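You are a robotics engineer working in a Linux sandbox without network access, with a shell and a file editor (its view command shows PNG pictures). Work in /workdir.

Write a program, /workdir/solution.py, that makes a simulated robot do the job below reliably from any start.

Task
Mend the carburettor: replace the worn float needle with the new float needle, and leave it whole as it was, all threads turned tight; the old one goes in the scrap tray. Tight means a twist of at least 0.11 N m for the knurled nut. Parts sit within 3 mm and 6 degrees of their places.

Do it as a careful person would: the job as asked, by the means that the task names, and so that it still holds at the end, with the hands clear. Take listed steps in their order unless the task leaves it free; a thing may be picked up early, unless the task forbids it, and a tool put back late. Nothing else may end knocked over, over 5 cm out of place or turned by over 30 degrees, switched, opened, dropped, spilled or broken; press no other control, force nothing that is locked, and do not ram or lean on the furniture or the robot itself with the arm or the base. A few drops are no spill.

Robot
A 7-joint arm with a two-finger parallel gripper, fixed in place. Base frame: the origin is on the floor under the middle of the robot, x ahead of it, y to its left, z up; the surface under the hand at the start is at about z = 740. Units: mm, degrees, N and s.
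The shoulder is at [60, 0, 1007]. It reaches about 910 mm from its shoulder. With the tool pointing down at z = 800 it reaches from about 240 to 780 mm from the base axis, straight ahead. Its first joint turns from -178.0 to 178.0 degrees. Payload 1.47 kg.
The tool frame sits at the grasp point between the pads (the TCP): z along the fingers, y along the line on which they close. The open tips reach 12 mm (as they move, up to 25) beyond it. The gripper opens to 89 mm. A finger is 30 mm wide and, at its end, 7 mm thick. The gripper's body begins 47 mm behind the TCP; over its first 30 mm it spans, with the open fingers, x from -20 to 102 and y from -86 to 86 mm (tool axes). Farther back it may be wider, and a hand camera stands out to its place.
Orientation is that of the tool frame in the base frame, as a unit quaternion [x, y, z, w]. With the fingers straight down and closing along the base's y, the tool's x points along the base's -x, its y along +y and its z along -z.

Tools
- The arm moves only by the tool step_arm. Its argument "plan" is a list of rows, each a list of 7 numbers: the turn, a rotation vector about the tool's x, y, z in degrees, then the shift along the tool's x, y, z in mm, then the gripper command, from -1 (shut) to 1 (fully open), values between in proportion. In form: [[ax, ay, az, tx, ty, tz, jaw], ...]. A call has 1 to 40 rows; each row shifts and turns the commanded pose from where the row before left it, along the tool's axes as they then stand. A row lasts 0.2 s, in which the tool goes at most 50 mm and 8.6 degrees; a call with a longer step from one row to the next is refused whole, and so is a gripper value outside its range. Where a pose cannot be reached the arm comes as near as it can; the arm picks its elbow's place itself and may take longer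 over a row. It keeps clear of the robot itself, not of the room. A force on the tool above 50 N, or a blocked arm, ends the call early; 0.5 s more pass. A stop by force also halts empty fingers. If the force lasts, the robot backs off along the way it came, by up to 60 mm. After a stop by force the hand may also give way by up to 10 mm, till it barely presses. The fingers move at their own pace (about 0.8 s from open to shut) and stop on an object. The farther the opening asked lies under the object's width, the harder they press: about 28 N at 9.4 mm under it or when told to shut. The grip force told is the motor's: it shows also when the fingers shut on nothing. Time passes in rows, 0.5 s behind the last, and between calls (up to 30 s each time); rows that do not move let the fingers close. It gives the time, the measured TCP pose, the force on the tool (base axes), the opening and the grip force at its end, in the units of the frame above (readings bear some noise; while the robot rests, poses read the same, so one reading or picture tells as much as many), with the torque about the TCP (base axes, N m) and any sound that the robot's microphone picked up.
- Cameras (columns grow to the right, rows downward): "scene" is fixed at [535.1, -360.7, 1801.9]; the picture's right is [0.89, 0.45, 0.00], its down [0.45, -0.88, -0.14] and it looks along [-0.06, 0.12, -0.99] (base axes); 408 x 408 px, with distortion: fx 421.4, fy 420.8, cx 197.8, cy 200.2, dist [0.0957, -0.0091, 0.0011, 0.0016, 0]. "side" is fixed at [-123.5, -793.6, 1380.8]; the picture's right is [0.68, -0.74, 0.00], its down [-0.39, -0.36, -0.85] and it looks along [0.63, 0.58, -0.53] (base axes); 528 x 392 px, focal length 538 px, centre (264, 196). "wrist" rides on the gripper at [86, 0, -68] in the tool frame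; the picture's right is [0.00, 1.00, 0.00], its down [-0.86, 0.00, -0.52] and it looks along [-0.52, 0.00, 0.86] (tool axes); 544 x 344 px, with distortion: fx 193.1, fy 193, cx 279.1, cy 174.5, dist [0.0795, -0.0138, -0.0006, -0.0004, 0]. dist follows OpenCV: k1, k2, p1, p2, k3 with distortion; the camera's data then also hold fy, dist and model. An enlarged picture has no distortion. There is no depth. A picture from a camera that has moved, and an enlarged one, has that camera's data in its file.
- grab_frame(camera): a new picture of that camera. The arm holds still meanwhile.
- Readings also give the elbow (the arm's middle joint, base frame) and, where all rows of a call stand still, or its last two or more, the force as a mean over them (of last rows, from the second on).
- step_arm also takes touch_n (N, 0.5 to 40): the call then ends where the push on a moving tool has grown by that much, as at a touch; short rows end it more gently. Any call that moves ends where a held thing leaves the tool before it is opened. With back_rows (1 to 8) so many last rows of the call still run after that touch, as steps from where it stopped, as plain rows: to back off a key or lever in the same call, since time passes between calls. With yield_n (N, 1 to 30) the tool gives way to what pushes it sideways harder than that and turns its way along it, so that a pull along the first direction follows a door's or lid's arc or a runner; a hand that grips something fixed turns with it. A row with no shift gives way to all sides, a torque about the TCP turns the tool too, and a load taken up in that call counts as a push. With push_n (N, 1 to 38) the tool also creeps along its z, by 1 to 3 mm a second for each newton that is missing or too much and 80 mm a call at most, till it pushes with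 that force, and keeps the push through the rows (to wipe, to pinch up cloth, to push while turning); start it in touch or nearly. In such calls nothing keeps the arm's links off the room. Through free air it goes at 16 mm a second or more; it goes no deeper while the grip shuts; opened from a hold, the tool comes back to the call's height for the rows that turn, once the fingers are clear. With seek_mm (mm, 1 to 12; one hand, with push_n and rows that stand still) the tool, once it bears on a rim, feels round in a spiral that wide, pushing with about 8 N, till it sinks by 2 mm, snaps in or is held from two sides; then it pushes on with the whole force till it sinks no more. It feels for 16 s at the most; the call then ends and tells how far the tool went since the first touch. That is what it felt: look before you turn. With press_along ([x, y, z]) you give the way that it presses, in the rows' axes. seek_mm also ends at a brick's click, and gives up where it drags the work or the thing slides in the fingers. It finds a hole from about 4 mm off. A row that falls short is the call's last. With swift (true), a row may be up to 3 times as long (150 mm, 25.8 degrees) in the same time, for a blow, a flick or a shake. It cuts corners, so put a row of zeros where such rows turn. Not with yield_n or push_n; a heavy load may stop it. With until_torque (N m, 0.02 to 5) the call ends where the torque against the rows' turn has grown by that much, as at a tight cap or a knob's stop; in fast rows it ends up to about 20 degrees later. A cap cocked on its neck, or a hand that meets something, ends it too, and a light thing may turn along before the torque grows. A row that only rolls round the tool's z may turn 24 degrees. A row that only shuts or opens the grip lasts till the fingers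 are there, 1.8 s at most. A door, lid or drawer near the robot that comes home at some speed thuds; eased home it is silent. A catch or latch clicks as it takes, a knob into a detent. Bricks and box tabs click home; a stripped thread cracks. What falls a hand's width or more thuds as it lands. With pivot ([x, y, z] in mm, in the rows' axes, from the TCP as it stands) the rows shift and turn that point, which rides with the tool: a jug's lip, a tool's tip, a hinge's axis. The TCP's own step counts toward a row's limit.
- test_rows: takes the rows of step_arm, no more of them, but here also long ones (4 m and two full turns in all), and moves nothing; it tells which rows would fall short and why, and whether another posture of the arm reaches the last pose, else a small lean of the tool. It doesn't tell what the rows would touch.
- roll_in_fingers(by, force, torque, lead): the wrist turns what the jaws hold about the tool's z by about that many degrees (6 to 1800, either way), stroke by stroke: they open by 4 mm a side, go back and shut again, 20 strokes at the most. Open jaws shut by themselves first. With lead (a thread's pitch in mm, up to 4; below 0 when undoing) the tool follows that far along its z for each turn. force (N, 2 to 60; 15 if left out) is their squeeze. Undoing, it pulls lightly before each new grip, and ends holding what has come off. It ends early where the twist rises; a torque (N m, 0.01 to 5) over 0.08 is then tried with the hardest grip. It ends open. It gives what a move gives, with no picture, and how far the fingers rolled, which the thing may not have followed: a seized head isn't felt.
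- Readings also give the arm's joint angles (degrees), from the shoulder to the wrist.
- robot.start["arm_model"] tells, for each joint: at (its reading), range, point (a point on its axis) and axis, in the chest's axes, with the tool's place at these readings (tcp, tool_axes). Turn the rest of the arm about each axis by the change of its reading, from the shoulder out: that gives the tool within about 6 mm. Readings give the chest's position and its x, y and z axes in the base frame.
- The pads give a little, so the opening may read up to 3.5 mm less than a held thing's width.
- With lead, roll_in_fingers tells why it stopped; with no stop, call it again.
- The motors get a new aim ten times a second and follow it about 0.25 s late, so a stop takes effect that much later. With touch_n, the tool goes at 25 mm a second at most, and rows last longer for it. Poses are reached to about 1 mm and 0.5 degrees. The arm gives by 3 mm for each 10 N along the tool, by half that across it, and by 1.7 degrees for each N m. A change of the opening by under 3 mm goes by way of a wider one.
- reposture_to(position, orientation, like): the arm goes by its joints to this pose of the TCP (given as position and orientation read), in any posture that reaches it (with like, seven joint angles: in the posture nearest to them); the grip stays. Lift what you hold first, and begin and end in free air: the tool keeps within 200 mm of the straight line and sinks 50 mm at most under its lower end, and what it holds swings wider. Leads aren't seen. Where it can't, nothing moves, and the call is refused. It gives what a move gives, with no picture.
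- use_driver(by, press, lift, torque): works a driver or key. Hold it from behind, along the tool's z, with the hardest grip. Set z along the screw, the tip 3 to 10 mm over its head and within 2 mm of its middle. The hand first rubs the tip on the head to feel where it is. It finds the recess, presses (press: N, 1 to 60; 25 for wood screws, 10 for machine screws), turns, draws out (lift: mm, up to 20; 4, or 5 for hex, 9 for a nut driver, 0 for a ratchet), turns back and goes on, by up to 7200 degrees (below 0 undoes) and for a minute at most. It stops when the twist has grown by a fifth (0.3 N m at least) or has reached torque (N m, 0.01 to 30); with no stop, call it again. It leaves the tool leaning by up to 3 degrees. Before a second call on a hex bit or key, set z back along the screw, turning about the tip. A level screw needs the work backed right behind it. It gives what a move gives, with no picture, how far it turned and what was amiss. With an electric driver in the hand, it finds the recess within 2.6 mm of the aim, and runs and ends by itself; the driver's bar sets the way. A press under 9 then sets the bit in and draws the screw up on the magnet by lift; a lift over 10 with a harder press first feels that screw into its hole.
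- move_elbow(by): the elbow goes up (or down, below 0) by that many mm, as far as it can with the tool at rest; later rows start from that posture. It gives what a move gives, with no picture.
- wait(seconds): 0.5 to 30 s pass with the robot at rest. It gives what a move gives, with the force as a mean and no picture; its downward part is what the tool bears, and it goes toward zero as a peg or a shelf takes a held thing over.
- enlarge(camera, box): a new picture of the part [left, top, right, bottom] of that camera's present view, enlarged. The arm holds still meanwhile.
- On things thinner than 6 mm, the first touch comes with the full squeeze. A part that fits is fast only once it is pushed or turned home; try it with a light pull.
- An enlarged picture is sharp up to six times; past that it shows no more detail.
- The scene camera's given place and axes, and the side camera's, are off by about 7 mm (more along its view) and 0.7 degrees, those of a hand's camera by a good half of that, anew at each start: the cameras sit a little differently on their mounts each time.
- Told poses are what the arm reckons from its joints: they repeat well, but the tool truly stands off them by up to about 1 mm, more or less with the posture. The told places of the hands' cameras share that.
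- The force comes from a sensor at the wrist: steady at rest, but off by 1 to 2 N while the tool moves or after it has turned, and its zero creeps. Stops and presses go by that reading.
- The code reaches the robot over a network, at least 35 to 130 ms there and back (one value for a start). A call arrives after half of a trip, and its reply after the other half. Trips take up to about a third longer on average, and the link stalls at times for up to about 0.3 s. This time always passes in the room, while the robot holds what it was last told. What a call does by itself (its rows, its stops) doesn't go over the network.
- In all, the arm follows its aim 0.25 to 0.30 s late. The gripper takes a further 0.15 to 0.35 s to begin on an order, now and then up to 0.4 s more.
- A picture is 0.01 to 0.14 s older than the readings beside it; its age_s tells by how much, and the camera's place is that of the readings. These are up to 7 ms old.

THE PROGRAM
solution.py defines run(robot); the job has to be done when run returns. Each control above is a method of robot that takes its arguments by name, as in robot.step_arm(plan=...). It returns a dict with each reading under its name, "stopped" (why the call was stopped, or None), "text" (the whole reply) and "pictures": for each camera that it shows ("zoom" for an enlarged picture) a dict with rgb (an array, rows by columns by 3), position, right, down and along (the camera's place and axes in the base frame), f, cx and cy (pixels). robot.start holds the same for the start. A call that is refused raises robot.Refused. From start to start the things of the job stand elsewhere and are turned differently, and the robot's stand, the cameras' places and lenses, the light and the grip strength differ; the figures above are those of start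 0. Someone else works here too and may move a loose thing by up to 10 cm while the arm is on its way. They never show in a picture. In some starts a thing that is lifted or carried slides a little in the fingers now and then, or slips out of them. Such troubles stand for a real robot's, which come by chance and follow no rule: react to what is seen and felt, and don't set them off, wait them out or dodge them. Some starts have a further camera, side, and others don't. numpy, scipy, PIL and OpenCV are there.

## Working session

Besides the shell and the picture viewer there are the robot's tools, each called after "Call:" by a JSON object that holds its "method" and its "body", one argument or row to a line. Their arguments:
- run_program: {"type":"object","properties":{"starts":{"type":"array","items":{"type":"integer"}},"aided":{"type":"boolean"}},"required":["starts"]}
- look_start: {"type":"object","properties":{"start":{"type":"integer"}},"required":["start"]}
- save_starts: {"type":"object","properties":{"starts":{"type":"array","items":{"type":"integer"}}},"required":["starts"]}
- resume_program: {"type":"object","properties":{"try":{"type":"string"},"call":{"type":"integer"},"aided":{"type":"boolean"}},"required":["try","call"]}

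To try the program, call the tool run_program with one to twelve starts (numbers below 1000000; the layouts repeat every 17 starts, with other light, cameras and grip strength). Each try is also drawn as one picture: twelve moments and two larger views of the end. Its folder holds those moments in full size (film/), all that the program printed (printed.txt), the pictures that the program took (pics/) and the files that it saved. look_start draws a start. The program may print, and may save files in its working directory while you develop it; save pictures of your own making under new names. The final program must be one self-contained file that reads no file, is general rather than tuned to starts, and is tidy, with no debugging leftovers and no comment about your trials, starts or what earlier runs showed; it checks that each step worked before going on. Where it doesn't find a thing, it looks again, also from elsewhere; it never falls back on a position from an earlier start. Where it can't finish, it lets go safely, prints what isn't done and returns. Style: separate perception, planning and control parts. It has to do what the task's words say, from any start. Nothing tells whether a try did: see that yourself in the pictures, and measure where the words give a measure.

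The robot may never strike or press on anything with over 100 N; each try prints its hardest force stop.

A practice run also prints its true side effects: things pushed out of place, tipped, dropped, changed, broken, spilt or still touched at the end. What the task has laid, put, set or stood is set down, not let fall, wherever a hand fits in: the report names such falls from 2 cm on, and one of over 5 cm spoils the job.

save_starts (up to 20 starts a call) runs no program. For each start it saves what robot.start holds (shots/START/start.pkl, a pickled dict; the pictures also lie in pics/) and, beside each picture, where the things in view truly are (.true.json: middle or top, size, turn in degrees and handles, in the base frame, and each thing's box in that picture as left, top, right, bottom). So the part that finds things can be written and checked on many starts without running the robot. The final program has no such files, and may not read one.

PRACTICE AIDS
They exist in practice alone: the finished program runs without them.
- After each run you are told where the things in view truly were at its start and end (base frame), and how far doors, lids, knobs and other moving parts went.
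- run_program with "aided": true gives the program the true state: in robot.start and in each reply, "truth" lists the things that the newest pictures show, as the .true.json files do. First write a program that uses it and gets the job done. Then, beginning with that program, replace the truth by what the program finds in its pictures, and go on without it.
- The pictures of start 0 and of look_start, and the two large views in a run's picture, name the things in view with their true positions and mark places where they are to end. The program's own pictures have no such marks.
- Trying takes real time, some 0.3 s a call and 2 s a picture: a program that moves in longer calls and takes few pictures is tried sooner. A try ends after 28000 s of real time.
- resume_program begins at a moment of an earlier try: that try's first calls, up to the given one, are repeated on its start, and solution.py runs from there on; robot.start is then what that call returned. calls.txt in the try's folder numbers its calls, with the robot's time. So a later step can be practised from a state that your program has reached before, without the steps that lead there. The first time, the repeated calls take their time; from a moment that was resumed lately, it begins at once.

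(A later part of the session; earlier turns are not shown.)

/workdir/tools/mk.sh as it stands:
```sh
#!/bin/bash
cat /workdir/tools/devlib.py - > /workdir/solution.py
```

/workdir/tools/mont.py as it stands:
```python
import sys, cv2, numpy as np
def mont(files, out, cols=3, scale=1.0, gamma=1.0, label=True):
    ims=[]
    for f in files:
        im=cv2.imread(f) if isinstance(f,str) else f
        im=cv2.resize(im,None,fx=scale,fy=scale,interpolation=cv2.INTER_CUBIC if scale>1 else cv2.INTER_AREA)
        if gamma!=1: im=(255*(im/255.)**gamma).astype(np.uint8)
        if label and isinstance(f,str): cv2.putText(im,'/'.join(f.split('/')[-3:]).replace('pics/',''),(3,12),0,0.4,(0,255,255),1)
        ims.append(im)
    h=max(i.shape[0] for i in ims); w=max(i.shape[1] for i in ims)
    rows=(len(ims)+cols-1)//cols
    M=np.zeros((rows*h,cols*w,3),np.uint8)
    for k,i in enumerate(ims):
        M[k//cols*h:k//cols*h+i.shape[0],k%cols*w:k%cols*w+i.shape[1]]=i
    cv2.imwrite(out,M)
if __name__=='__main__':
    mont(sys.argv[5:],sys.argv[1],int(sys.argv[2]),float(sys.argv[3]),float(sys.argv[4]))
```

View /workdir/v/a.png

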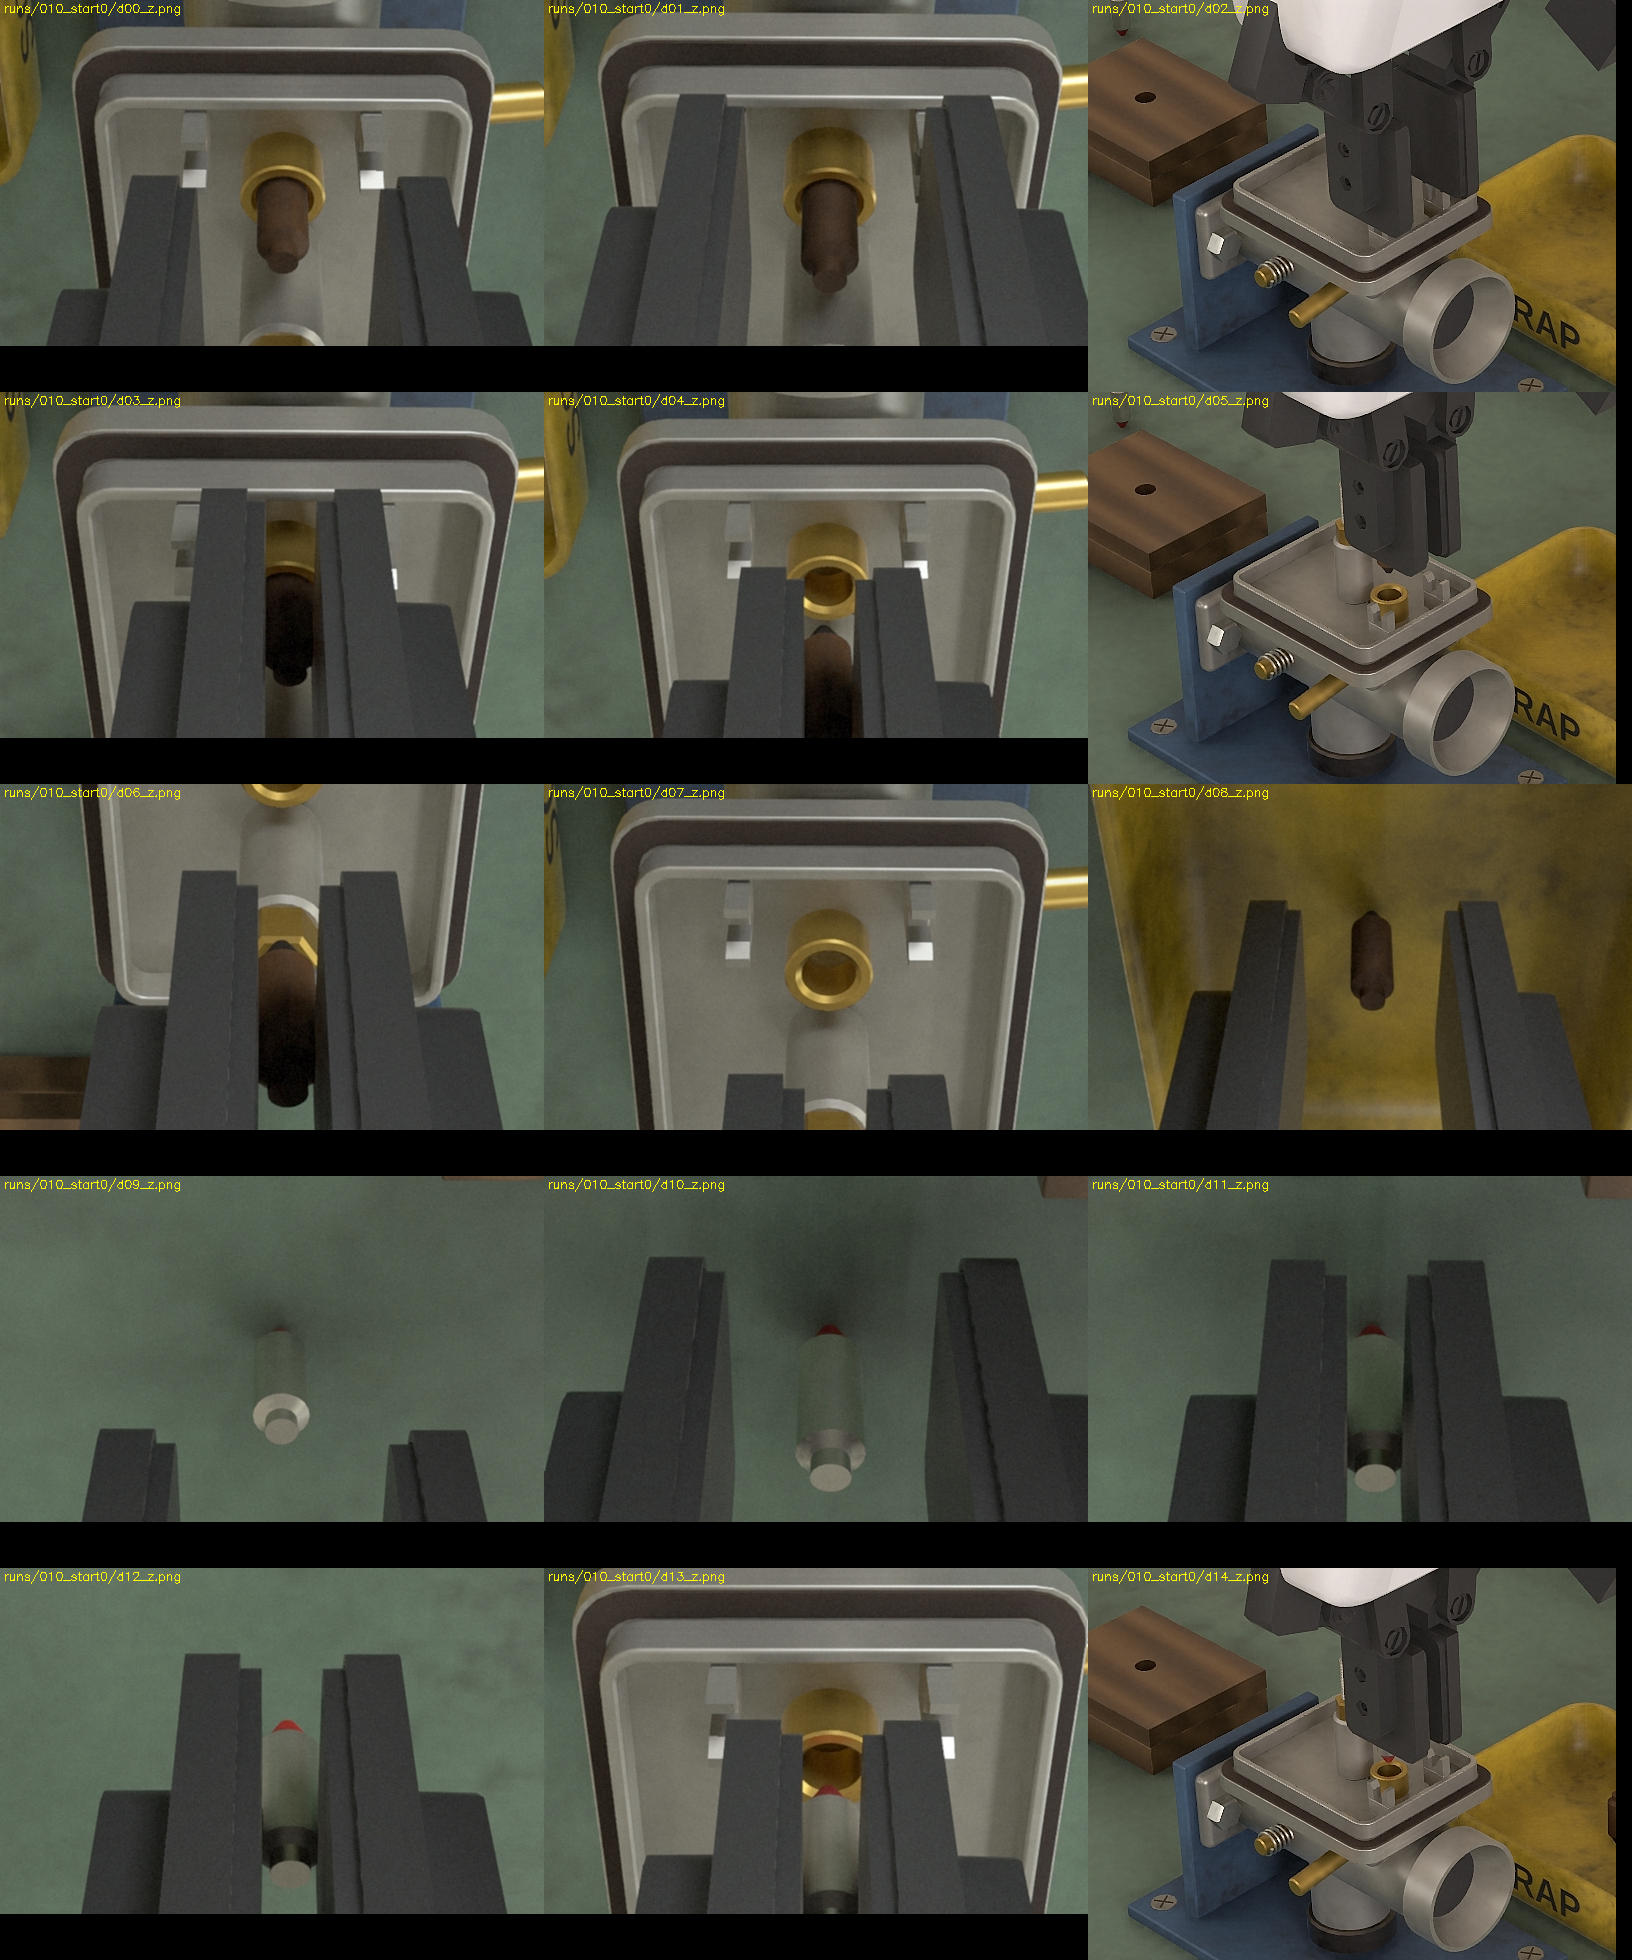

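```bash
mkdir -p /workdir/src && cd /workdir/src && cat > 00_head.py <<'EOF'
"""Replace the worn float needle of the carburettor.

The file has five parts: geometry, what is known about the parts, perception, planning, control, and
then the job itself.  Lengths are in mm and angles in degrees; a pose is a 4 x 4 matrix.
"""
from collections import namedtuple
from functools import lru_cache
from itertools import product

import cv2
import numpy as np
from scipy.spatial import ConvexHull
from scipy.spatial.transform import Rotation


class Trouble(Exception):
    """A step could not be done."""


EOF
cat > 10_geometry.py <<'EOF'
# ======================================================================================================
# Geometry
# ======================================================================================================

def wrap(angle, period=360.0):
    return (angle + period / 2) % period - period / 2


def rigid(rotation=np.eye(3), position=(0, 0, 0)):
    pose = np.eye(4)
    pose[:3, :3] = rotation
    pose[:3, 3] = position
    return pose


def shift(x=0.0, y=0.0, z=0.0):
    return rigid(position=(x, y, z))


def turn(axis, angle):
    return rigid(Rotation.from_euler(axis, angle, degrees=True).as_matrix())


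def upright(position, yaw=0.0):
    return shift(*position) @ turn("z", yaw)


def inverse(pose):
    return rigid(pose[:3, :3].T, -pose[:3, :3].T @ pose[:3, 3])


def carry(pose, points):
    return np.asarray(points, float) @ pose[:3, :3].T + pose[:3, 3]


def place_of(pose):
    return pose[:3, 3].copy()


def bearing(vector):
    return float(np.degrees(np.arctan2(vector[1], vector[0])))


def yaw_of(pose):
    return bearing(pose[:3, 0])


def angle_between(one, other):
    return float(np.degrees(Rotation.from_matrix(one[:3, :3].T @ other[:3, :3]).magnitude()))


def distance(one, other):
    return float(np.linalg.norm(one[:3, 3] - other[:3, 3]))


def hand_pose(position, yaw, tilt=0.0):
    """The tool pointing down, its camera side toward `yaw`; a positive tilt raises the camera."""
    return upright(position, yaw) @ turn("x", 180) @ turn("y", tilt)


def hand_angles(pose):
    """Yaw and tilt of a hand whose fingers close along a level line."""
    yaw = bearing(pose[:3, 1]) + 90
    return wrap(yaw), float(np.degrees(np.arctan2(pose[2, 0], -pose[2, 2])))


def box(x, y, z):
    """Corners of a box, from its range along each axis."""
    return np.array(list(product(x, y, z)), float)


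def rounded(x, y, z, radius, count=6):
    """Corners of a box whose upright edges are rounded."""
    points = []
    for quarter, (cx, cy) in enumerate([(x[1], y[1]), (x[0], y[1]), (x[0], y[0]), (x[1], y[0])]):
        middle = np.radians(90 * quarter + 45)
        centre = np.array([cx, cy]) - radius * np.sign([np.cos(middle), np.sin(middle)])
        for angle in np.radians(90 * quarter + np.linspace(0, 90, count)):
            points += [[*(centre + radius * np.array([np.cos(angle), np.sin(angle)])), h] for h in z]
    return np.array(points)


def lathed(*profile, at=(0, 0), count=32):
    """Corners of an upright round solid, from pairs of radius and height."""
    angles = np.linspace(0, 2 * np.pi, count, endpoint=False)
    return np.array([[at[0] + r * np.cos(a), at[1] + r * np.sin(a), h] for r, h in profile for a in angles])


def skin(corners, spacing):
    """Points spread over the faces of the box round these corners."""
    low, high = corners.min(0), corners.max(0)
    axes = [np.linspace(a, b, max(2, int(np.ceil((b - a) / spacing)) + 1)) for a, b in zip(low, high)]
    grid = np.stack(np.meshgrid(*axes), -1).reshape(-1, 3)
    return grid[(np.isclose(grid, low) | np.isclose(grid, high)).any(1)]


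EOF
cat > 20_parts.py <<'EOF'
# ======================================================================================================
# The parts and the hand
# ======================================================================================================
# Each thing has its origin under its middle.  The carburettor's lies on the bench under the stud, with
# x toward its mouth; chamber and float have the same axes when they are fitted.

BENCH = 740.0
SHOULDER = np.array([60.0, 0.0, 1007.0])
FULL_OPENING = 89.0

CARB_BULK = [box((-75, 57), (-42, 42), (0, 7)), box((-60, -40), (-36, 36), (0, 80)),
             box((-45, 58), (-22, 22), (0, 72)), box((-38, 38), (-32, 32), (64, 80)),
             box((-30, 25), (-45, 0), (40, 66))]
CHAMBER_BULK = [box((-35, 35), (-29, 29), (0, 35))]
NUT_BULK = [box((-11, 11), (-11, 11), (0, 14))]
BLOCK_BULK = [box((-35, 35), (-28, 28), (0, 20))]
TRAY_BULK = [box((-55, 55), (-42.5, 42.5), (0, 25))]
LEAFLET_BULK = [np.array([[x, y, z] for x in (-210, 210) for y, z in ((-97, 0), (97, 0), (0, 266))], float)]


def tip_reach(opening):
    """How far the finger tips reach beyond the TCP: they swing on 55 mm links."""
    return float(np.sqrt(55.0 ** 2 - (opening / 2 - 9.0) ** 2) - 30.0)


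EOF
cat > 40_planning.py <<'EOF'
# ======================================================================================================
# Planning
# ======================================================================================================

class Kinematics:
    """The arm's postures with the elbow up."""
    JOINT_MARGIN = 10.0

    def __init__(self, start):
        model = start["arm_model"]
        chest = rigid(np.array(start["chest axes"]).T, start["chest position"])
        self.readings = np.array(model["at"])
        self.limits = np.array(model["range"])
        self.points = carry(chest, model["point"])
        self.axes = np.array(model["axis"]) @ chest[:3, :3].T
        self.axes /= np.linalg.norm(self.axes, axis=1, keepdims=True)
        self.tool = rigid(Rotation.from_quat(start["orientation"]).as_matrix(), start["position"])

    def forward(self, joints):
        """The tool's pose, and a point on each joint's axis and its direction."""
        turns = Rotation.from_rotvec(self.axes * (joints - self.readings)[:, None], degrees=True).as_matrix()
        rotation, offset, points, axes = np.eye(3), np.zeros(3), [], []
        for point, axis, step in zip(self.points, self.axes, turns):
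            points.append(rotation @ point + offset)
            axes.append(rotation @ axis)
            rotation = rotation @ step
            offset = points[-1] - rotation @ point
        return rigid(rotation, offset) @ self.tool, np.array(points), np.array(axes)

    def posture(self, pose):
        """Joint angles that reach the pose well inside their ranges, or None."""
        azimuth = bearing(carry(pose, (0, 0, -200)) - SHOULDER)
        joints = np.array([azimuth, 10, 0, 90, 0, 80, wrap(azimuth - hand_angles(pose)[0])])
        free = [0, 1, 3, 4, 5, 6]
        for _ in range(30):
            tool, points, axes = self.forward(joints)
            twist = Rotation.from_matrix(pose[:3, :3] @ tool[:3, :3].T).as_rotvec()
            error = np.r_[pose[:3, 3] - tool[:3, 3], 200 * twist]
            if np.linalg.norm(error) < 1:
                joints[6] = wrap(joints[6])
                room = np.minimum(joints - self.limits[:, 0], self.limits[:, 1] - joints)
                return joints if room.min() > self.JOINT_MARGIN and 20 < joints[3] < 160 else None
            jacobian = np.c_[np.cross(axes, tool[:3, 3] - points), 200 * axes][free].T
            step = np.linalg.solve(jacobian.T @ jacobian + 100 * np.eye(6), jacobian.T @ error)
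            joints[free] += np.degrees(step) * min(1.0, 0.4 / np.abs(step).max())
        return None


@lru_cache(maxsize=None)
def hand_cloud(opening):
    """Points on the hand (tool frame), and the room that each is to keep round itself."""
    half, tip = opening / 2, tip_reach(opening)
    pieces = []
    for side in (-1, 1):
        pieces += [(box((-15, 15), (side * half, side * (half + 7)), (tip - 12, tip)), 3, 0.0),
                   (box((-15, 15), (side * half, side * (half + 13)), (tip - 45, tip - 11)), 6, 0.5),
                   (box((-15, 15), (side * half, side * (half + 41)), (-80, tip - 45)), 10, 2.0)]
    pieces += [(box((-25, 30), (-52, 52), (-140, -55)), 12, 4.0),
               (box((-57, -25), (-17, 17), (-125, -80)), 12, 4.0),
               (box((77, 105), (-17, 17), (-105, -63)), 12, 4.0),
               (box((30, 90), (-10, 10), (-160, -95)), 15, 4.0),
               (box((-40, 40), (-40, 40), (-290, -140)), 20, 12.0)]
    clouds = [skin(corners, spacing) for corners, spacing, _ in pieces]
    return np.vstack(clouds), np.concatenate([np.full(len(c), p[2]) for c, p in zip(clouds, pieces)])


class Obstacle:
    """A convex solid, grown by a margin for what is unsure about its place."""

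    def __init__(self, corners, margin):
        self.faces = np.unique(ConvexHull(corners).equations.round(4), axis=0)
        self.margin = margin

    def distances(self, points):
        heights = points @ self.faces[:, :3].T + self.faces[:, 3]
        return heights.max(1) - self.margin


class Room:
    """What stands on and round the bench, and ways for the hand between these things."""

    def __init__(self, kinematics):
        self.kinematics = kinematics
        self.obstacles = {}

    def put(self, name, pose, bulk, margin=1.0):
        self.obstacles[name] = [Obstacle(carry(pose, corners), margin) for corners in bulk]

    def remove(self, name):
        self.obstacles.pop(name, None)

    def distances(self, points, ignore=()):
        nearest = np.full(len(points), 500.0)
        for name, solids in self.obstacles.items():
            if name not in ignore:
                for solid in solids:
                    nearest = np.minimum(nearest, solid.distances(points))
        return nearest

    def clearance(self, pose, opening, ignore=(), load=None):
        """The least room left round the hand and its load (points in the tool frame)."""
        cloud, margins = hand_cloud(round(opening))
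        points = carry(pose, cloud)
        least = min((self.distances(points, ignore) - margins).min(),
                    (points[:, 2] - BENCH - margins)[margins > 1].min())
        if load is not None:
            least = min(least, self.distances(carry(pose, load), ignore).min())
        return float(least)

    def allows(self, pose, opening, ignore=(), room=0.0, load=None):
        return (self.clearance(pose, opening, ignore, load) >= room
                and self.kinematics.posture(pose) is not None)

    def sweep(self, start, goal, roll_start, stride=30.0, swing=7.0):
        """Poses from start to goal; the hand turns the way that keeps the wrist off its ends."""
        (yaw0, tilt0), (yaw1, tilt1) = hand_angles(start), hand_angles(goal)
        joints = self.kinematics.posture(goal)
        change = wrap(yaw1 - yaw0)
        if joints is not None:
            expected = wrap(bearing(place_of(goal) - SHOULDER) - bearing(place_of(start) - SHOULDER))
            change += 360 * round((expected + roll_start - joints[6] - change) / 360)
        count = int(np.ceil(max(distance(start, goal) / stride, np.hypot(change, tilt1 - tilt0) / swing, 1)))
        return [hand_pose(place_of(start) + s * (place_of(goal) - place_of(start)),
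                          yaw0 + s * change, tilt0 + s * (tilt1 - tilt0))
                for s in np.linspace(0, 1, count + 1)[1:]]

    def route(self, start, roll, goal, opening, ignore=(), load=None):
        """The lowest clear way up, across and down: three lists of poses."""
        def at_height(pose, z):
            return shift(z=z - pose[2, 3]) @ pose

        def clear(poses, room):
            return all(self.clearance(pose, opening, ignore, load) >= room for pose in poses)

        least = min(4.0, self.clearance(start, opening, ignore, load) - 0.5,
                    self.clearance(goal, opening, ignore, load) - 0.5)
        lowest = max(start[2, 3], goal[2, 3])
        for z in np.arange(lowest, max(lowest + 1, BENCH + 340), 12.0):
            top_start, top_goal = at_height(start, z), at_height(goal, z)
            across = self.sweep(top_start, top_goal, roll, 12.0, 5.0)
            lifts = [at_height(end, h) for end in (start, goal) for h in np.arange(end[2, 3], z, 10.0)]
            if clear(across, least) and clear(lifts, min(least, 0.0)) and self.reaches(across[::-3], roll):
                return [top_start], self.sweep(top_start, top_goal, roll), [goal]
        return None

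    def reaches(self, poses, roll):
        return all(self.kinematics.posture(pose) is not None for pose in poses)


EOF
cat > 50_control.py <<'EOF'
# ======================================================================================================
# Control
# ======================================================================================================

class Arm:
    """Moves the tool through poses of the base frame and keeps the last readings."""

    def __init__(self, robot):
        self.robot = robot
        self.jaw = 1.0
        self.read(robot.start)
        self.aim = self.pose

    def read(self, reply):
        self.reply = reply
        self.pose = rigid(Rotation.from_quat(reply["orientation"]).as_matrix(), reply["position"])
        self.opening = reply["opening"]
        self.joints = np.array(reply["joint angles"])
        self.force = np.array(reply["wrist_force"])
        self.torque = np.array(reply["wrist_torque"])

    def follow(self, poses, stride=40.0, swing=8.0, **stops):
        """Goes through the poses; tells why it stopped on the way, or None."""
        rows, last = [], self.aim
        for pose in poses:
            step = inverse(last) @ pose
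            twist = Rotation.from_matrix(step[:3, :3]).as_rotvec(degrees=True)
            count = int(np.ceil(max(distance(last, pose) / stride, np.linalg.norm(twist) / swing, 1)))
            for done in range(count):
                along = Rotation.from_rotvec(-twist * done / count, degrees=True).apply(step[:3, 3] / count)
                rows.append([*map(float, twist / count), *map(float, along), self.jaw])
            last = pose
        for first in range(0, len(rows), 40):
            self.read(self.robot.step_arm(plan=rows[first:first + 40], **stops))
            if self.reply["stopped"]:
                self.aim = self.pose
                return self.reply["stopped"]
        self.settle_aim(last)
        return None

    def settle_aim(self, goal):
        """Keeps the reckoned aim from drifting away from the readings."""
        error = inverse(goal) @ self.pose
        share = 1.0 if distance(goal, self.pose) > 2 or angle_between(goal, self.pose) > 1.5 else 0.3
        twist = Rotation.from_matrix(error[:3, :3]).as_rotvec()
        self.aim = goal @ rigid(Rotation.from_rotvec(share * twist).as_matrix(), share * error[:3, 3])

    def set_opening(self, opening):
        self.jaw = float(np.clip(2 * opening / FULL_OPENING - 1, -1, 1))
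        self.read(self.robot.step_arm(plan=[[0, 0, 0, 0, 0, 0, self.jaw]]))

    def reposture(self, pose, joints):
        self.read(self.robot.reposture_to(position=pose[:3, 3].tolist(), like=joints.tolist(),
                                          orientation=Rotation.from_matrix(pose[:3, :3]).as_quat().tolist()))
        self.aim = self.pose


EOF
cd ..; cat > tools/t_kin.py <<'EOF'
import glob,pickle,time
exec(''.join(open(f).read() for f in sorted(glob.glob('src/*.py'))))
np.set_printoptions(precision=1,suppress=True,linewidth=200)
d=pickle.load(open('shots/0/start.pkl','rb'))
K=Kinematics(d)
t=time.time()
for p,yaw,tilt in [((455,-135,870),-90,0),((455,-135,1050),0,31),((340,-60,765),-90,0),((300,0,765),0,0),((250,0,765),0,0),((650,300,1050),45,0),((650,300,870),45,0),((500,35,785),0,55),((500,35,785),90,55),((500,35,785),-90,55),((500,35,785),0,-35),((500,35,785),150,-35),((500,35,785),90,-35),((340,0,765),0,55),((340,0,765),90,55)]:
    T=hand_pose(p,yaw,tilt); print(p,yaw,tilt,np.array(hand_angles(T)),K.posture(T))
print((time.time()-t)/15)
print(len(hand_cloud(20)[0]))
R=Room(K); R.put('c',upright((455,-135,740),-90),CARB_BULK); R.put('l',upright((585,-465,740),-93),LEAFLET_BULK)
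t=time.time(); print(R.clearance(hand_pose((455,-135,870),-90),30)); print(R.clearance(hand_pose((455,-135,870),-90),30)); print(time.time()-t)
EOF
python3 tools/t_kin.py; grep -h "J \[" runs/01[01]*/printed.txt | head
```

```text
(455, -135, 870) -90 0 [-90.   0.] [-18.9  -2.1   0.  136.6   0.   45.5  71.1]
(455, -135, 1050) 0 31 [ 0. 31.] [-23.4 -32.8   0.  144.1  18.1  41.2 -34.2]
(340, -60, 765) -90 0 [-90.   0.] None
(300, 0, 765) 0 0 [0. 0.] None
(250, 0, 765) 0 0 [0. 0.] None
(650, 300, 1050) 45 0 [45.  0.] None
(650, 300, 870) 45 0 [45.  0.] [ 26.9  43.7   0.   69.8   0.   66.5 -18.1]
(500, 35, 785) 0 55 [ 0. 55.] None
(500, 35, 785) 90 55 [90. 55.] [ -17.9   28.4    0.   122.    57.2   68.  -149.6]
(500, 35, 785) -90 55 [-90.  55.] [ 26.4  31.9   0.  115.7 -50.   73.2 149.9]
(500, 35, 785) 0 -35 [  0. -35.] [ 3.4 36.9  0.  96.5  2.  81.6  2.5]
(500, 35, 785) 150 -35 [150. -35.] [  6.2   9.8   0.  143.7 -98.   20.  -50.5]
(500, 35, 785) 90 -35 [ 90. -35.] [ 18.3  21.3   0.  124.7 -41.8  54.7 -40.6]
(340, 0, 765) 0 55 [ 0. 55.] None
(340, 0, 765) 90 55 [90. 55.] [ -31.7   16.5    0.   147.    50.4   64.7 -164.5]
0.0015425841013590495
1536
24.328252268653387
24.328252268653387
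0.0027136802673339844
```

```bash
cd /workdir; sed -i 's/return joints if room.min() > self.JOINT_MARGIN and 20 < joints\[3\] < 160 else None/return joints if room.min() > self.JOINT_MARGIN and joints[3] > 25 else None/' src/40_planning.py; python3 tools/t_kin.py; grep -h -B1 "J \[" runs/0*/printed.txt | cut -c1-150| head -40
```

```text
(455, -135, 870) -90 0 [-90.   0.] [-18.9  -2.1   0.  136.6   0.   45.5  71.1]
(455, -135, 1050) 0 31 [ 0. 31.] [-23.4 -32.8   0.  144.1  18.1  41.2 -34.2]
(340, -60, 765) -90 0 [-90.   0.] [-12.1  -7.1   0.  166.3   0.   20.8  77.9]
(300, 0, 765) 0 0 [0. 0.] None
(250, 0, 765) 0 0 [0. 0.] None
(650, 300, 1050) 45 0 [45.  0.] None
(650, 300, 870) 45 0 [45.  0.] [ 26.9  43.7   0.   69.8   0.   66.5 -18.1]
(500, 35, 785) 0 55 [ 0. 55.] [  9.2  35.4   0.  160.    7.9 -70.2   2.7]
(500, 35, 785) 90 55 [90. 55.] [ -17.9   28.4    0.   122.    57.2   68.  -149.6]
(500, 35, 785) -90 55 [-90.  55.] [ 26.4  31.9   0.  115.7 -50.   73.2 149.9]
(500, 35, 785) 0 -35 [  0. -35.] [ 3.4 36.9  0.  96.5  2.  81.6  2.5]
(500, 35, 785) 150 -35 [150. -35.] [  6.2   9.8   0.  143.7 -98.   20.  -50.5]
(500, 35, 785) 90 -35 [ 90. -35.] [ 18.3  21.3   0.  124.7 -41.8  54.7 -40.6]
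(340, 0, 765) 0 55 [ 0. 55.] None
(340, 0, 765) 90 55 [90. 55.] [ -31.7   16.5    0.   147.    50.4   64.7 -164.5]
0.0025459925333658853
1536
24.328252268653387
24.328252268653387
0.00407099723815918
reposture_to t 213.8 p [430.1 -99.9 979.9] yaw 0.11 z [  0.    -0.11 -57.3 ] F [0.2, -0.2, 0.4] T [-0.06, 0.02, -0.09] op 88.8 0.0 
   J [-14.1, -17.1, -0.9, 132.3, -0.4, 64.7, -14.9] [24.9, 7.9, 1302.1]
go [ 455 -135  900] t 216.8 p [ 454.7 -135.3  900.1] yaw -90.16 z [  0.08   0.24 -57.3 ] F [-0.3, -0.1, 0.5] T [-0.04, -0.01, -0.07] op 60.0 0.0 
   J [-23.2, -4.9, 4.2, 134.2, 0.7, 50.8, 70.7] [86.0, -6.9, 1302.9]
--
reposture_to t 5.4 p [ 430.  -100.2  980.3] yaw 0.00 z [  0.     0.34 -57.3 ] F [0.2, -0.1, 0.5] T [-0.08, 0.03, -0.09] op 43.9 0.0 
   J [-14.9, -17.0, -0.3, 132.2, 0.2, 64.9, -15.3] [26.0, 8.9, 1303.1]
--
reposture_to t 4.2 p [429.9 -99.7 999.9] yaw 0.00 z [  0.    -0.23 -57.3 ] F [0.3, -0.3, 0.4] T [-0.04, 0.04, -0.09] op 88.8 0.1 
   J [-17.0, -17.8, 1.9, 129.7, 0.4, 68.1, -15.4] [21.9, 12.9, 1302.0]
```

```bash
cd /workdir; python3 - <<'EOF'
import re
s=open('src/40_planning.py').read()
s=s.replace("""return joints if room.min() > self.JOINT_MARGIN and joints[3] > 25 else None""","""usable = room.min() > self.JOINT_MARGIN and joints[3] > 25 and joints[5] > 15
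                return joints if usable else None""")
open('src/40_planning.py','w').write(s)
EOF
cat > src/30_perception.py <<'EOF'
# ======================================================================================================
# Perception
# ======================================================================================================

class View:
    """One picture, with the pose of the camera that took it."""

    def __init__(self, picture, pose=None):
        axes = np.column_stack([picture["right"], picture["down"], picture["along"]])
        self.pose = rigid(axes, picture["position"]) if pose is None else pose
        self.rgb = np.asarray(picture["rgb"])
        self.size = np.array(self.rgb.shape[1::-1])
        self.focal = np.array([picture["f"], picture.get("fy", picture["f"])])
        self.centre = np.array([picture["cx"], picture["cy"]]) - 0.5
        self.dist = np.array(picture.get("dist", np.zeros(5)), float)
        self.hand, self.opening = None, None

    def project(self, points):
        local = (np.asarray(points, float) - self.pose[:3, 3]) @ self.pose[:3, :3]
        depth = np.maximum(local[..., 2], 1e-3)
        x, y = np.clip(local[..., 0] / depth, -2, 2), np.clip(local[..., 1] / depth, -1.5, 1.5)
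        k1, k2, p1, p2, _ = self.dist
        r2 = x * x + y * y
        radial = 1 + k1 * r2 + k2 * r2 * r2
        return self.centre + self.focal * np.stack([x * radial + 2 * p1 * x * y + p2 * (r2 + 2 * x * x),
                                                    y * radial + 2 * p2 * x * y + p1 * (r2 + 2 * y * y)], -1)

    def shows(self, pixels, border=0):
        return ((pixels >= border) & (pixels <= self.size - 1 - border)).all(-1)

    def pixels_per_mm(self, point):
        return self.focal[0] / max((point - self.pose[:3, 3]) @ self.pose[:3, 2], 1.0)


class Eyes:
    """Takes pictures, and knows how the hand camera truly sits on the hand."""

    def __init__(self, robot, arm):
        self.robot, self.arm = robot, arm
        self.first = robot.start["pictures"]
        self.mount = inverse(arm.pose) @ View(self.first["wrist"]).pose

    def view_of(self, camera, picture):
        if camera != "wrist":
            return View(picture)
        view = View(picture, self.arm.pose @ self.mount)
        view.hand, view.opening = self.arm.pose, self.arm.opening
        return view

    def picture(self, camera="wrist"):
        return self.view_of(camera, self.robot.grab_frame(camera=camera)["pictures"][camera])

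    def close_up(self, point, radius, camera="wrist"):
        """An enlarged picture of what lies within `radius` of the point."""
        whole = self.view_of(camera, self.first[camera])
        corners = whole.project(point + radius * np.vstack([whole.pose[:3, :2].T, -whole.pose[:3, :2].T]))
        half = whole.size * np.clip(((corners.max(0) - corners.min(0)) / whole.size).max(), 1 / 6, 1) / 2
        centre = np.clip(whole.project(point), half, whole.size - half)
        window = [int(round(edge)) for edge in (*(centre - half), *(centre + half))]
        return self.view_of(camera, self.robot.enlarge(camera=camera, box=window)["pictures"]["zoom"])


EOF
cat > tools/hook.py <<'EOF'


# ---------------- dev hook
import pickle as _pk, time as _time
np.set_printoptions(precision=2,suppress=True,linewidth=200)
TRUTH={}; TAG=['v']; _N=[0]
class _Spy:
    def __init__(s,r): s._r=r; s.start=r.start; s.Refused=r.Refused; s.n=0; s._t(r.start)
    def _t(s,r):
        for t in r.get('truth',[]): TRUTH[t['name']]=dict(t,at=s.n)
    def __getattr__(s,name):
        f=getattr(s._r,name)
        def call(**kw):
            r=f(**kw); s.n+=1; s._t(r); s.last=r
            if r.get('stopped') and 'touch' not in str(r['stopped']): print('   [%d] %s STOPPED: %s'%(s.n,name,r['stopped']))
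            return r
        return call
def _save(v,cam):
    d=dict(v.__dict__); d['truth']={k:t for k,t in TRUTH.items()}; d['cam']=cam; d['call']=SPY[0].n
    d={k:x for k,x in d.items() if not k.startswith('_') and k!='cache'}
    name='d%03d_%s'%(_N[0],TAG[0]); _N[0]+=1
    _pk.dump(d,open(name+'.pkl','wb')); v.name=name
    return v
SPY=[None]
_p,_c=Eyes.picture,Eyes.close_up
Eyes.picture=lambda s,camera='wrist':_save(_p(s,camera),camera)
Eyes.close_up=lambda s,point,radius,camera='wrist':_save(_c(s,point,radius,camera),camera)
def spy(robot):
    SPY[0]=_Spy(robot); return SPY[0]
def true_pose(name):
    t=TRUTH[name]; return upright((*t['centre'][:2],t['foot_top_z'][0]),t['yaw'])
EOF
cat > tools/exp.sh <<'EOF'
#!/bin/bash
# solution.py = src + hook + experiment on stdin
cd /workdir; cat src/*.py tools/hook.py - > solution.py; python3 -m py_compile solution.py
EOF
chmod +x tools/exp.sh
tools/exp.sh <<'EOF'
def run(robot):
    robot=spy(robot); arm=Arm(robot); eyes=Eyes(robot,arm); K=Kinematics(robot.start); room=Room(K)
    TAG[0]='scene0'; eyes.picture('scene')
    if 'float chamber' not in TRUTH: print('no carb'); return
    c=TRUTH['float chamber']; carb=upright((*c['centre'][:2],BENCH),c['yaw']); cy=c['yaw']
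    def go(T,ignore=()):
        r=room.route(arm.aim,arm.joints[6],T,arm.opening,ignore)
        if r is None: print('no route',place_of(T),hand_angles(T)); return False
        for leg in r:
            if len(leg)>1 or distance(leg[0],arm.aim)>0.5: arm.follow(leg)
        j=K.posture(T); print('   J',arm.joints,j, 'err %.1f %.2f'%(distance(T,arm.pose),angle_between(T,arm.pose)))
        return True
    # overview: camera straight above a point
    az=bearing(place_of(carb)-SHOULDER)
    H=hand_pose((0,0,0),cy+90,31); eye=carry(carb,(0,-20,430)); H=shift(*(eye-place_of(H@eyes.mount)))@H
    print('overview',place_of(H),K.posture(H))
    if K.posture(H) is None:
        H=hand_pose((0,0,0),cy+90,38); eye=carry(carb,(0,-60,430)); H=shift(*(eye-place_of(H@eyes.mount)))@H
        print('overview',place_of(H),K.posture(H))
    if K.posture(H) is None:
        H=hand_pose((0,0,0),cy+90,15); eye=carry(carb,(0,60,430)); H=shift(*(eye-place_of(H@eyes.mount)))@H
        print('overview',place_of(H),K.posture(H))
    up=shift(z=max(0,1110-arm.pose[2,3]))@arm.pose
    arm.follow([up])
    arm.reposture(H,K.posture(H))
    TAG[0]='over'; eyes.picture()
    for x in (-220,0,220):
        for y in (-110,110):
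            TAG[0]='tile'; eyes.close_up(carry(carb,(x,y,0)),125)
    TAG[0]='scene1'; eyes.picture('scene')
    if 'side' in eyes.first: TAG[0]='side'; eyes.picture('side')
    for n,t in TRUTH.items(): print(n,carry(inverse(carb),t.get('centre',t.get('top'))),wrap(t['yaw']-cy),t.get('tilt'))
    room.put('carb',carb,CARB_BULK); room.put('chamber',carb@shift(z=72),CHAMBER_BULK); room.put('nut',carb@shift(z=107),NUT_BULK)
    room.put('wall',carb,[box((-900,900),(215,400),(0,900))],0)
    for n,b,m in (('carburettor leaflet',LEAFLET_BULK,8),('scrap tray',TRAY_BULK,2),('needle block',BLOCK_BULK,1)):
        if n in TRUTH: room.put(n,true_pose(n),b,m)
        else: print('MISSING',n); return
    def looks(P,heights,yaws,radius,tag,n=9):
        for h in heights:
            k=0
            for y in yaws:
                T=hand_pose(P+[0,0,h],cy+y)
                if k<n and room.allows(T,arm.opening,room=4) and go(T):
                    TAG[0]=tag; eyes.close_up(P,radius); k+=1
    looks(carry(carb,(0,0,121)),[90],[180,120,60,0,-60],70,'carb',3)
    arm.set_opening(50)
    looks(carry(carb,(0,0,121)),[35],[-150,150,90,30,-30],45,'nut')
    looks(place_of(true_pose('needle block'))+[0,0,20],[90],[180,0,90],50,'block',1)
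    if 'new float needle' in TRUTH:
        P=np.array(TRUTH['new float needle']['centre'])
        looks(P,[150],[180,0,90,-135,-45],20,'needle',2)
        looks(P,[70],[180,0,90,-135,-45],18,'needle',2)
    else: print('MISSING needle')
    for y in (-150,-100,-50):
        T=hand_pose(carry(carb,(-170,y,130)),cy+180)
        if room.allows(T,89,room=4) and go(T): break
    for w in (70,40,7):
        arm.set_opening(w); TAG[0]='fing'; eyes.close_up(carry(arm.pose,(5,0,12)),max(22,w*.36+12))
EOF
```

```text
(no output)
```

Call:
{"method": "run_program", "body": {
  "starts": [0,7],
  "aided": true
}}

```text
start 0: the program ran to its end; ended at 76 s after 52 calls; force stops 0; side effects: none; picture: runs/014_start0/film.png
truly, at the start (base frame, mm): new float needle middle [550.0, 105.0, 750.0], turned -127.0 degrees; float chamber middle [455.0, -135.0, 829.0], turned -90.0 degrees; knurled nut middle [455.0, -135.0, 854.0], turned -90.0 degrees; carb scrap top [550.0, -158.0, 744.0], turned -91.0 degrees; scrap tray middle [550.0, -158.0, 752.0], turned -91.0 degrees; needle block middle [505.0, 35.0, 750.0], turned -90.0 degrees; carburettor leaflet middle [585.0, -465.0, 873.0], turned -93.0 degrees
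truly, at the end (base frame, mm): float chamber middle [455.0, -135.0, 829.0], turned -90.0 degrees; knurled nut middle [455.0, -135.0, 854.0], turned -90.0 degrees; carb scrap top [550.0, -158.0, 744.0], turned -91.0 degrees; needle block middle [505.0, 35.0, 750.0], turned -90.0 degrees; scrap tray middle [550.0, -158.0, 752.0], turned -91.0 degrees
overview [ 395.83 -135.8  1067.25] [-29.51 -45.15   0.   148.37  19.13  50.78 -38.23]
new float needle [-240.   95.   10.] -37.0 0
float chamber [ 0.  0. 89.] 0.0 0
knurled nut [  0.   0. 114.] 0.0 0
carb scrap [23. 95.  4.] -1.0 None
scrap tray [23. 95. 12.] -1.0 0
needle block [-170.   50.   10.] 0.0 0
carburettor leaflet [330. 130. 133.] -3.0 0
   J [  -7.1   -8.8  -11.3  129.1   -1.9   59.7 -107. ] [ -18.91   -8.82    0.    129.26   -0.01   59.58 -108.88] err 0.5 0.41
   J [-11.2  -8.9  -7.4 129.3  -1.2  59.4 -47.5] [-18.92  -8.86   0.   129.3    0.03  59.58 -48.91] err 0.5 0.51
   J [-15.2  -8.9  -3.5 129.4  -0.7  59.3  11.9] [-18.9   -8.89   0.   129.33   0.04  59.54  11.1 ] err 0.6 0.28
   J [  -3.8   -4.6  -15.   134.3   -1.4   50.3 -137.7] [ -18.89   -4.54    0.    134.5    -0.02   50.06 -138.86] err 0.6 0.28
   J [ -6.3  -4.7 -12.5 134.5  -1.2  50.1 -78.3] [-18.91  -4.56   0.   134.52   0.01  50.07 -78.9 ] err 0.2 0.28
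   J [ -8.9  -4.7  -9.9 134.6  -1.   49.9 -17.8] [-18.91  -4.6    0.   134.56   0.04  50.05 -18.91] err 0.3 0.36
   J [-11.4  -4.7  -7.4 134.6  -0.9  49.9  41.8] [-18.89  -4.61   0.   134.58   0.03  50.01  41.11] err 0.3 0.23
   J [-13.8  -4.7  -4.9 134.6  -0.8  49.9 101.7] [-18.87  -4.59   0.   134.56  -0.    50.   101.16] err 0.4 0.28
   J [  3.    5.4   1.6 131.5  -0.4  43.1 -85.1] [  4.45   5.41   0.   131.61   0.01  43.   -85.53] err 0.4 0.23
   J [  7.3  10.2   5.2 115.9  -1.4  54.  -76.6] [ 12.05  10.05   0.   116.1    0.01  53.88 -77.93] err 1.2 0.23
   J [ 19.9  10.1  -8.2 116.2   1.9  53.7 100.8] [ 12.09  10.02   0.   116.15  -0.    53.8  102.12] err 0.4 0.27
   J [  5.7  17.9   6.6 120.3  -2.9  42.1 -75.8] [ 12.05  17.65   0.   120.6    0.01  41.76 -77.93] err 0.6 0.14
   J [ 29.8  18.7 -18.3 120.3   9.   42.3  95.7] [ 12.09  17.62   0.   120.65  -0.    41.68 102.12] err 0.9 0.26
   J [ 34.2 -44.1 -28.5 166.8 -23.8  55.8 -63.6] [  8.07 -39.6    0.   167.52   0.01  52.11 -81.91] err 0.4 0.40

start 7: the program ran to its end; ended at 82 s after 58 calls; force stops 0; side effects: none; picture: runs/014_start7/film.png
truly, at the start (base frame, mm): float chamber middle [453.0, 262.0, 829.0], turned -45.0 degrees; knurled nut middle [453.0, 262.0, 854.0], turned -45.0 degrees; carb scrap top [516.0, 362.0, 744.0], turned -138.0 degrees
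truly, at the end (base frame, mm): float chamber middle [453.0, 262.0, 829.0], turned -45.0 degrees; knurled nut middle [453.0, 262.0, 854.0], turned -45.0 degrees; carb scrap top [516.0, 362.0, 744.0], turned -138.0 degrees; needle block middle [368.0, 417.0, 750.0], turned -45.0 degrees; scrap tray middle [516.0, 362.0, 752.0], turned -138.0 degrees
overview [ 411.99  220.05 1067.82] [ 28.8  -34.57   0.   143.01  12.31  42.24 -23.2 ]
float chamber [ 0.  0. 89.] 0.0 0
knurled nut [  0.   0. 114.] 0.0 0
carb scrap [-26.16 115.26   4.  ] -93.0 None
scrap tray [-26.16 115.26  12.  ] -93.0 0
needle block [-169.71   49.5    10.  ] 0.0 0
carburettor leaflet [277.89 112.43 133.  ] -1.0 0
new float needle [ 95.46 -30.41  10.  ] -81.0 0
   J [  42.9    1.4   -9.2  117.9    0.4   60.6 -101.4] [  33.69    1.44    0.    117.99    0.01   60.54 -101.35] err 1.4 0.16
   J [ 42.1   1.2  -8.5 118.1   0.4  60.4 -41.6] [ 33.71   1.43   0.   118.    -0.02  60.55 -41.32] err 0.9 0.33
   J [ 41.5   1.5  -7.8 118.    0.3  60.5  18.5] [ 33.72   1.45   0.   117.97  -0.03  60.59  18.7 ] err 1.1 0.13
   J [  36.7    5.4   -3.1  122.8    0.3   51.8 -131.8] [  33.68    5.3     0.    122.96    0.02   51.72 -131.37] err 1.0 0.21
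   J [ 38.1   5.3  -4.5 122.9   0.6  51.9 -71.6] [ 33.7    5.27   0.   122.99  -0.01  51.7  -71.33] err 0.7 0.18
   J [ 39.7   5.4  -6.  122.8   0.6  51.9 -11.7] [ 33.71   5.28   0.   122.98  -0.04  51.73 -11.3 ] err 0.9 0.12
   J [ 39.9   5.4  -6.3 122.9   0.7  51.8  48.2] [ 33.72   5.31   0.   122.94  -0.02  51.77  48.7 ] err 0.5 0.05
   J [ 41.6   5.3  -8.  123.    0.8  51.7 108. ] [ 33.71   5.33   0.   122.91   0.01  51.79 108.67] err 0.7 0.16
   J [ 44.4  17.5   9.7 115.3  -4.   47.6 -78.8] [ 53.55  17.33   0.   115.2   -0.    47.44 -81.48] err 1.2 0.14
   J [  23.4    4.9   -1.8  122.8    0.3   52.3 -113.9] [  21.5     4.87    0.    122.77    0.02   52.33 -113.54] err 0.9 0.35
   J [ 28.1   4.9  -6.8 122.8   0.9  52.4  65.9] [ 21.54   4.9    0.   122.73  -0.01  52.4   66.51] err 0.9 0.29
   J [  24.8   13.    -3.5  127.3    1.3   39.7 -114.1] [  21.51   13.03    0.    127.23    0.02   39.71 -113.55] err 1.0 0.41
   J [ 33.2  13.3 -11.9 127.2   4.1  40.   63.7] [ 21.54  13.06   0.   127.19  -0.02  39.79  66.51] err 0.9 0.29
   J [ 63.5 -20.5  -4.6 154.6  -2.4  45.9 -74. ] [ 58.87 -20.44   0.   154.64  -0.01  45.78 -76.15] err 0.8 0.24
```

```bash
cd /workdir; sed -i "s/        j=K.posture(T); print('   J'.*/        pass/" solution.py; cat > tools/pk.py <<'EOF'
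import glob,pickle,sys,cv2,numpy as np
sys.path.insert(0,'/workdir/tools')
from mont import mont
exec(''.join(open(f).read() for f in sorted(glob.glob('/workdir/src/*.py'))))
np.set_printoptions(precision=2,suppress=True,linewidth=200)
def load(f):
    d=pickle.load(open(f,'rb')); v=View(dict(right=[1,0,0],down=[0,1,0],along=[0,0,1],position=[0,0,0],rgb=d['rgb'],f=1,cx=0,cy=0)); v.__dict__.update(d); v.name=f; return v
def bgr(v,g=0.8,label=True):
    im=(255*(v.rgb[...,::-1]/255.)**g).astype(np.uint8)
    if label: cv2.putText(im,v.name.replace('runs/','').replace('.pkl',''),(3,12),0,0.45,(0,255,255),1)
    return im
def tpose(t): return upright((*t['centre'][:2],t['foot_top_z'][0]),t['yaw'])
if __name__=='__main__':
    mont([bgr(load(f)) for f in sys.argv[4:]],sys.argv[1],int(sys.argv[2]),float(sys.argv[3]))
EOF
python3 tools/pk.py v/a.png 4 0.85 runs/014_start7/d*.pkl
```

```text
(no output)
```

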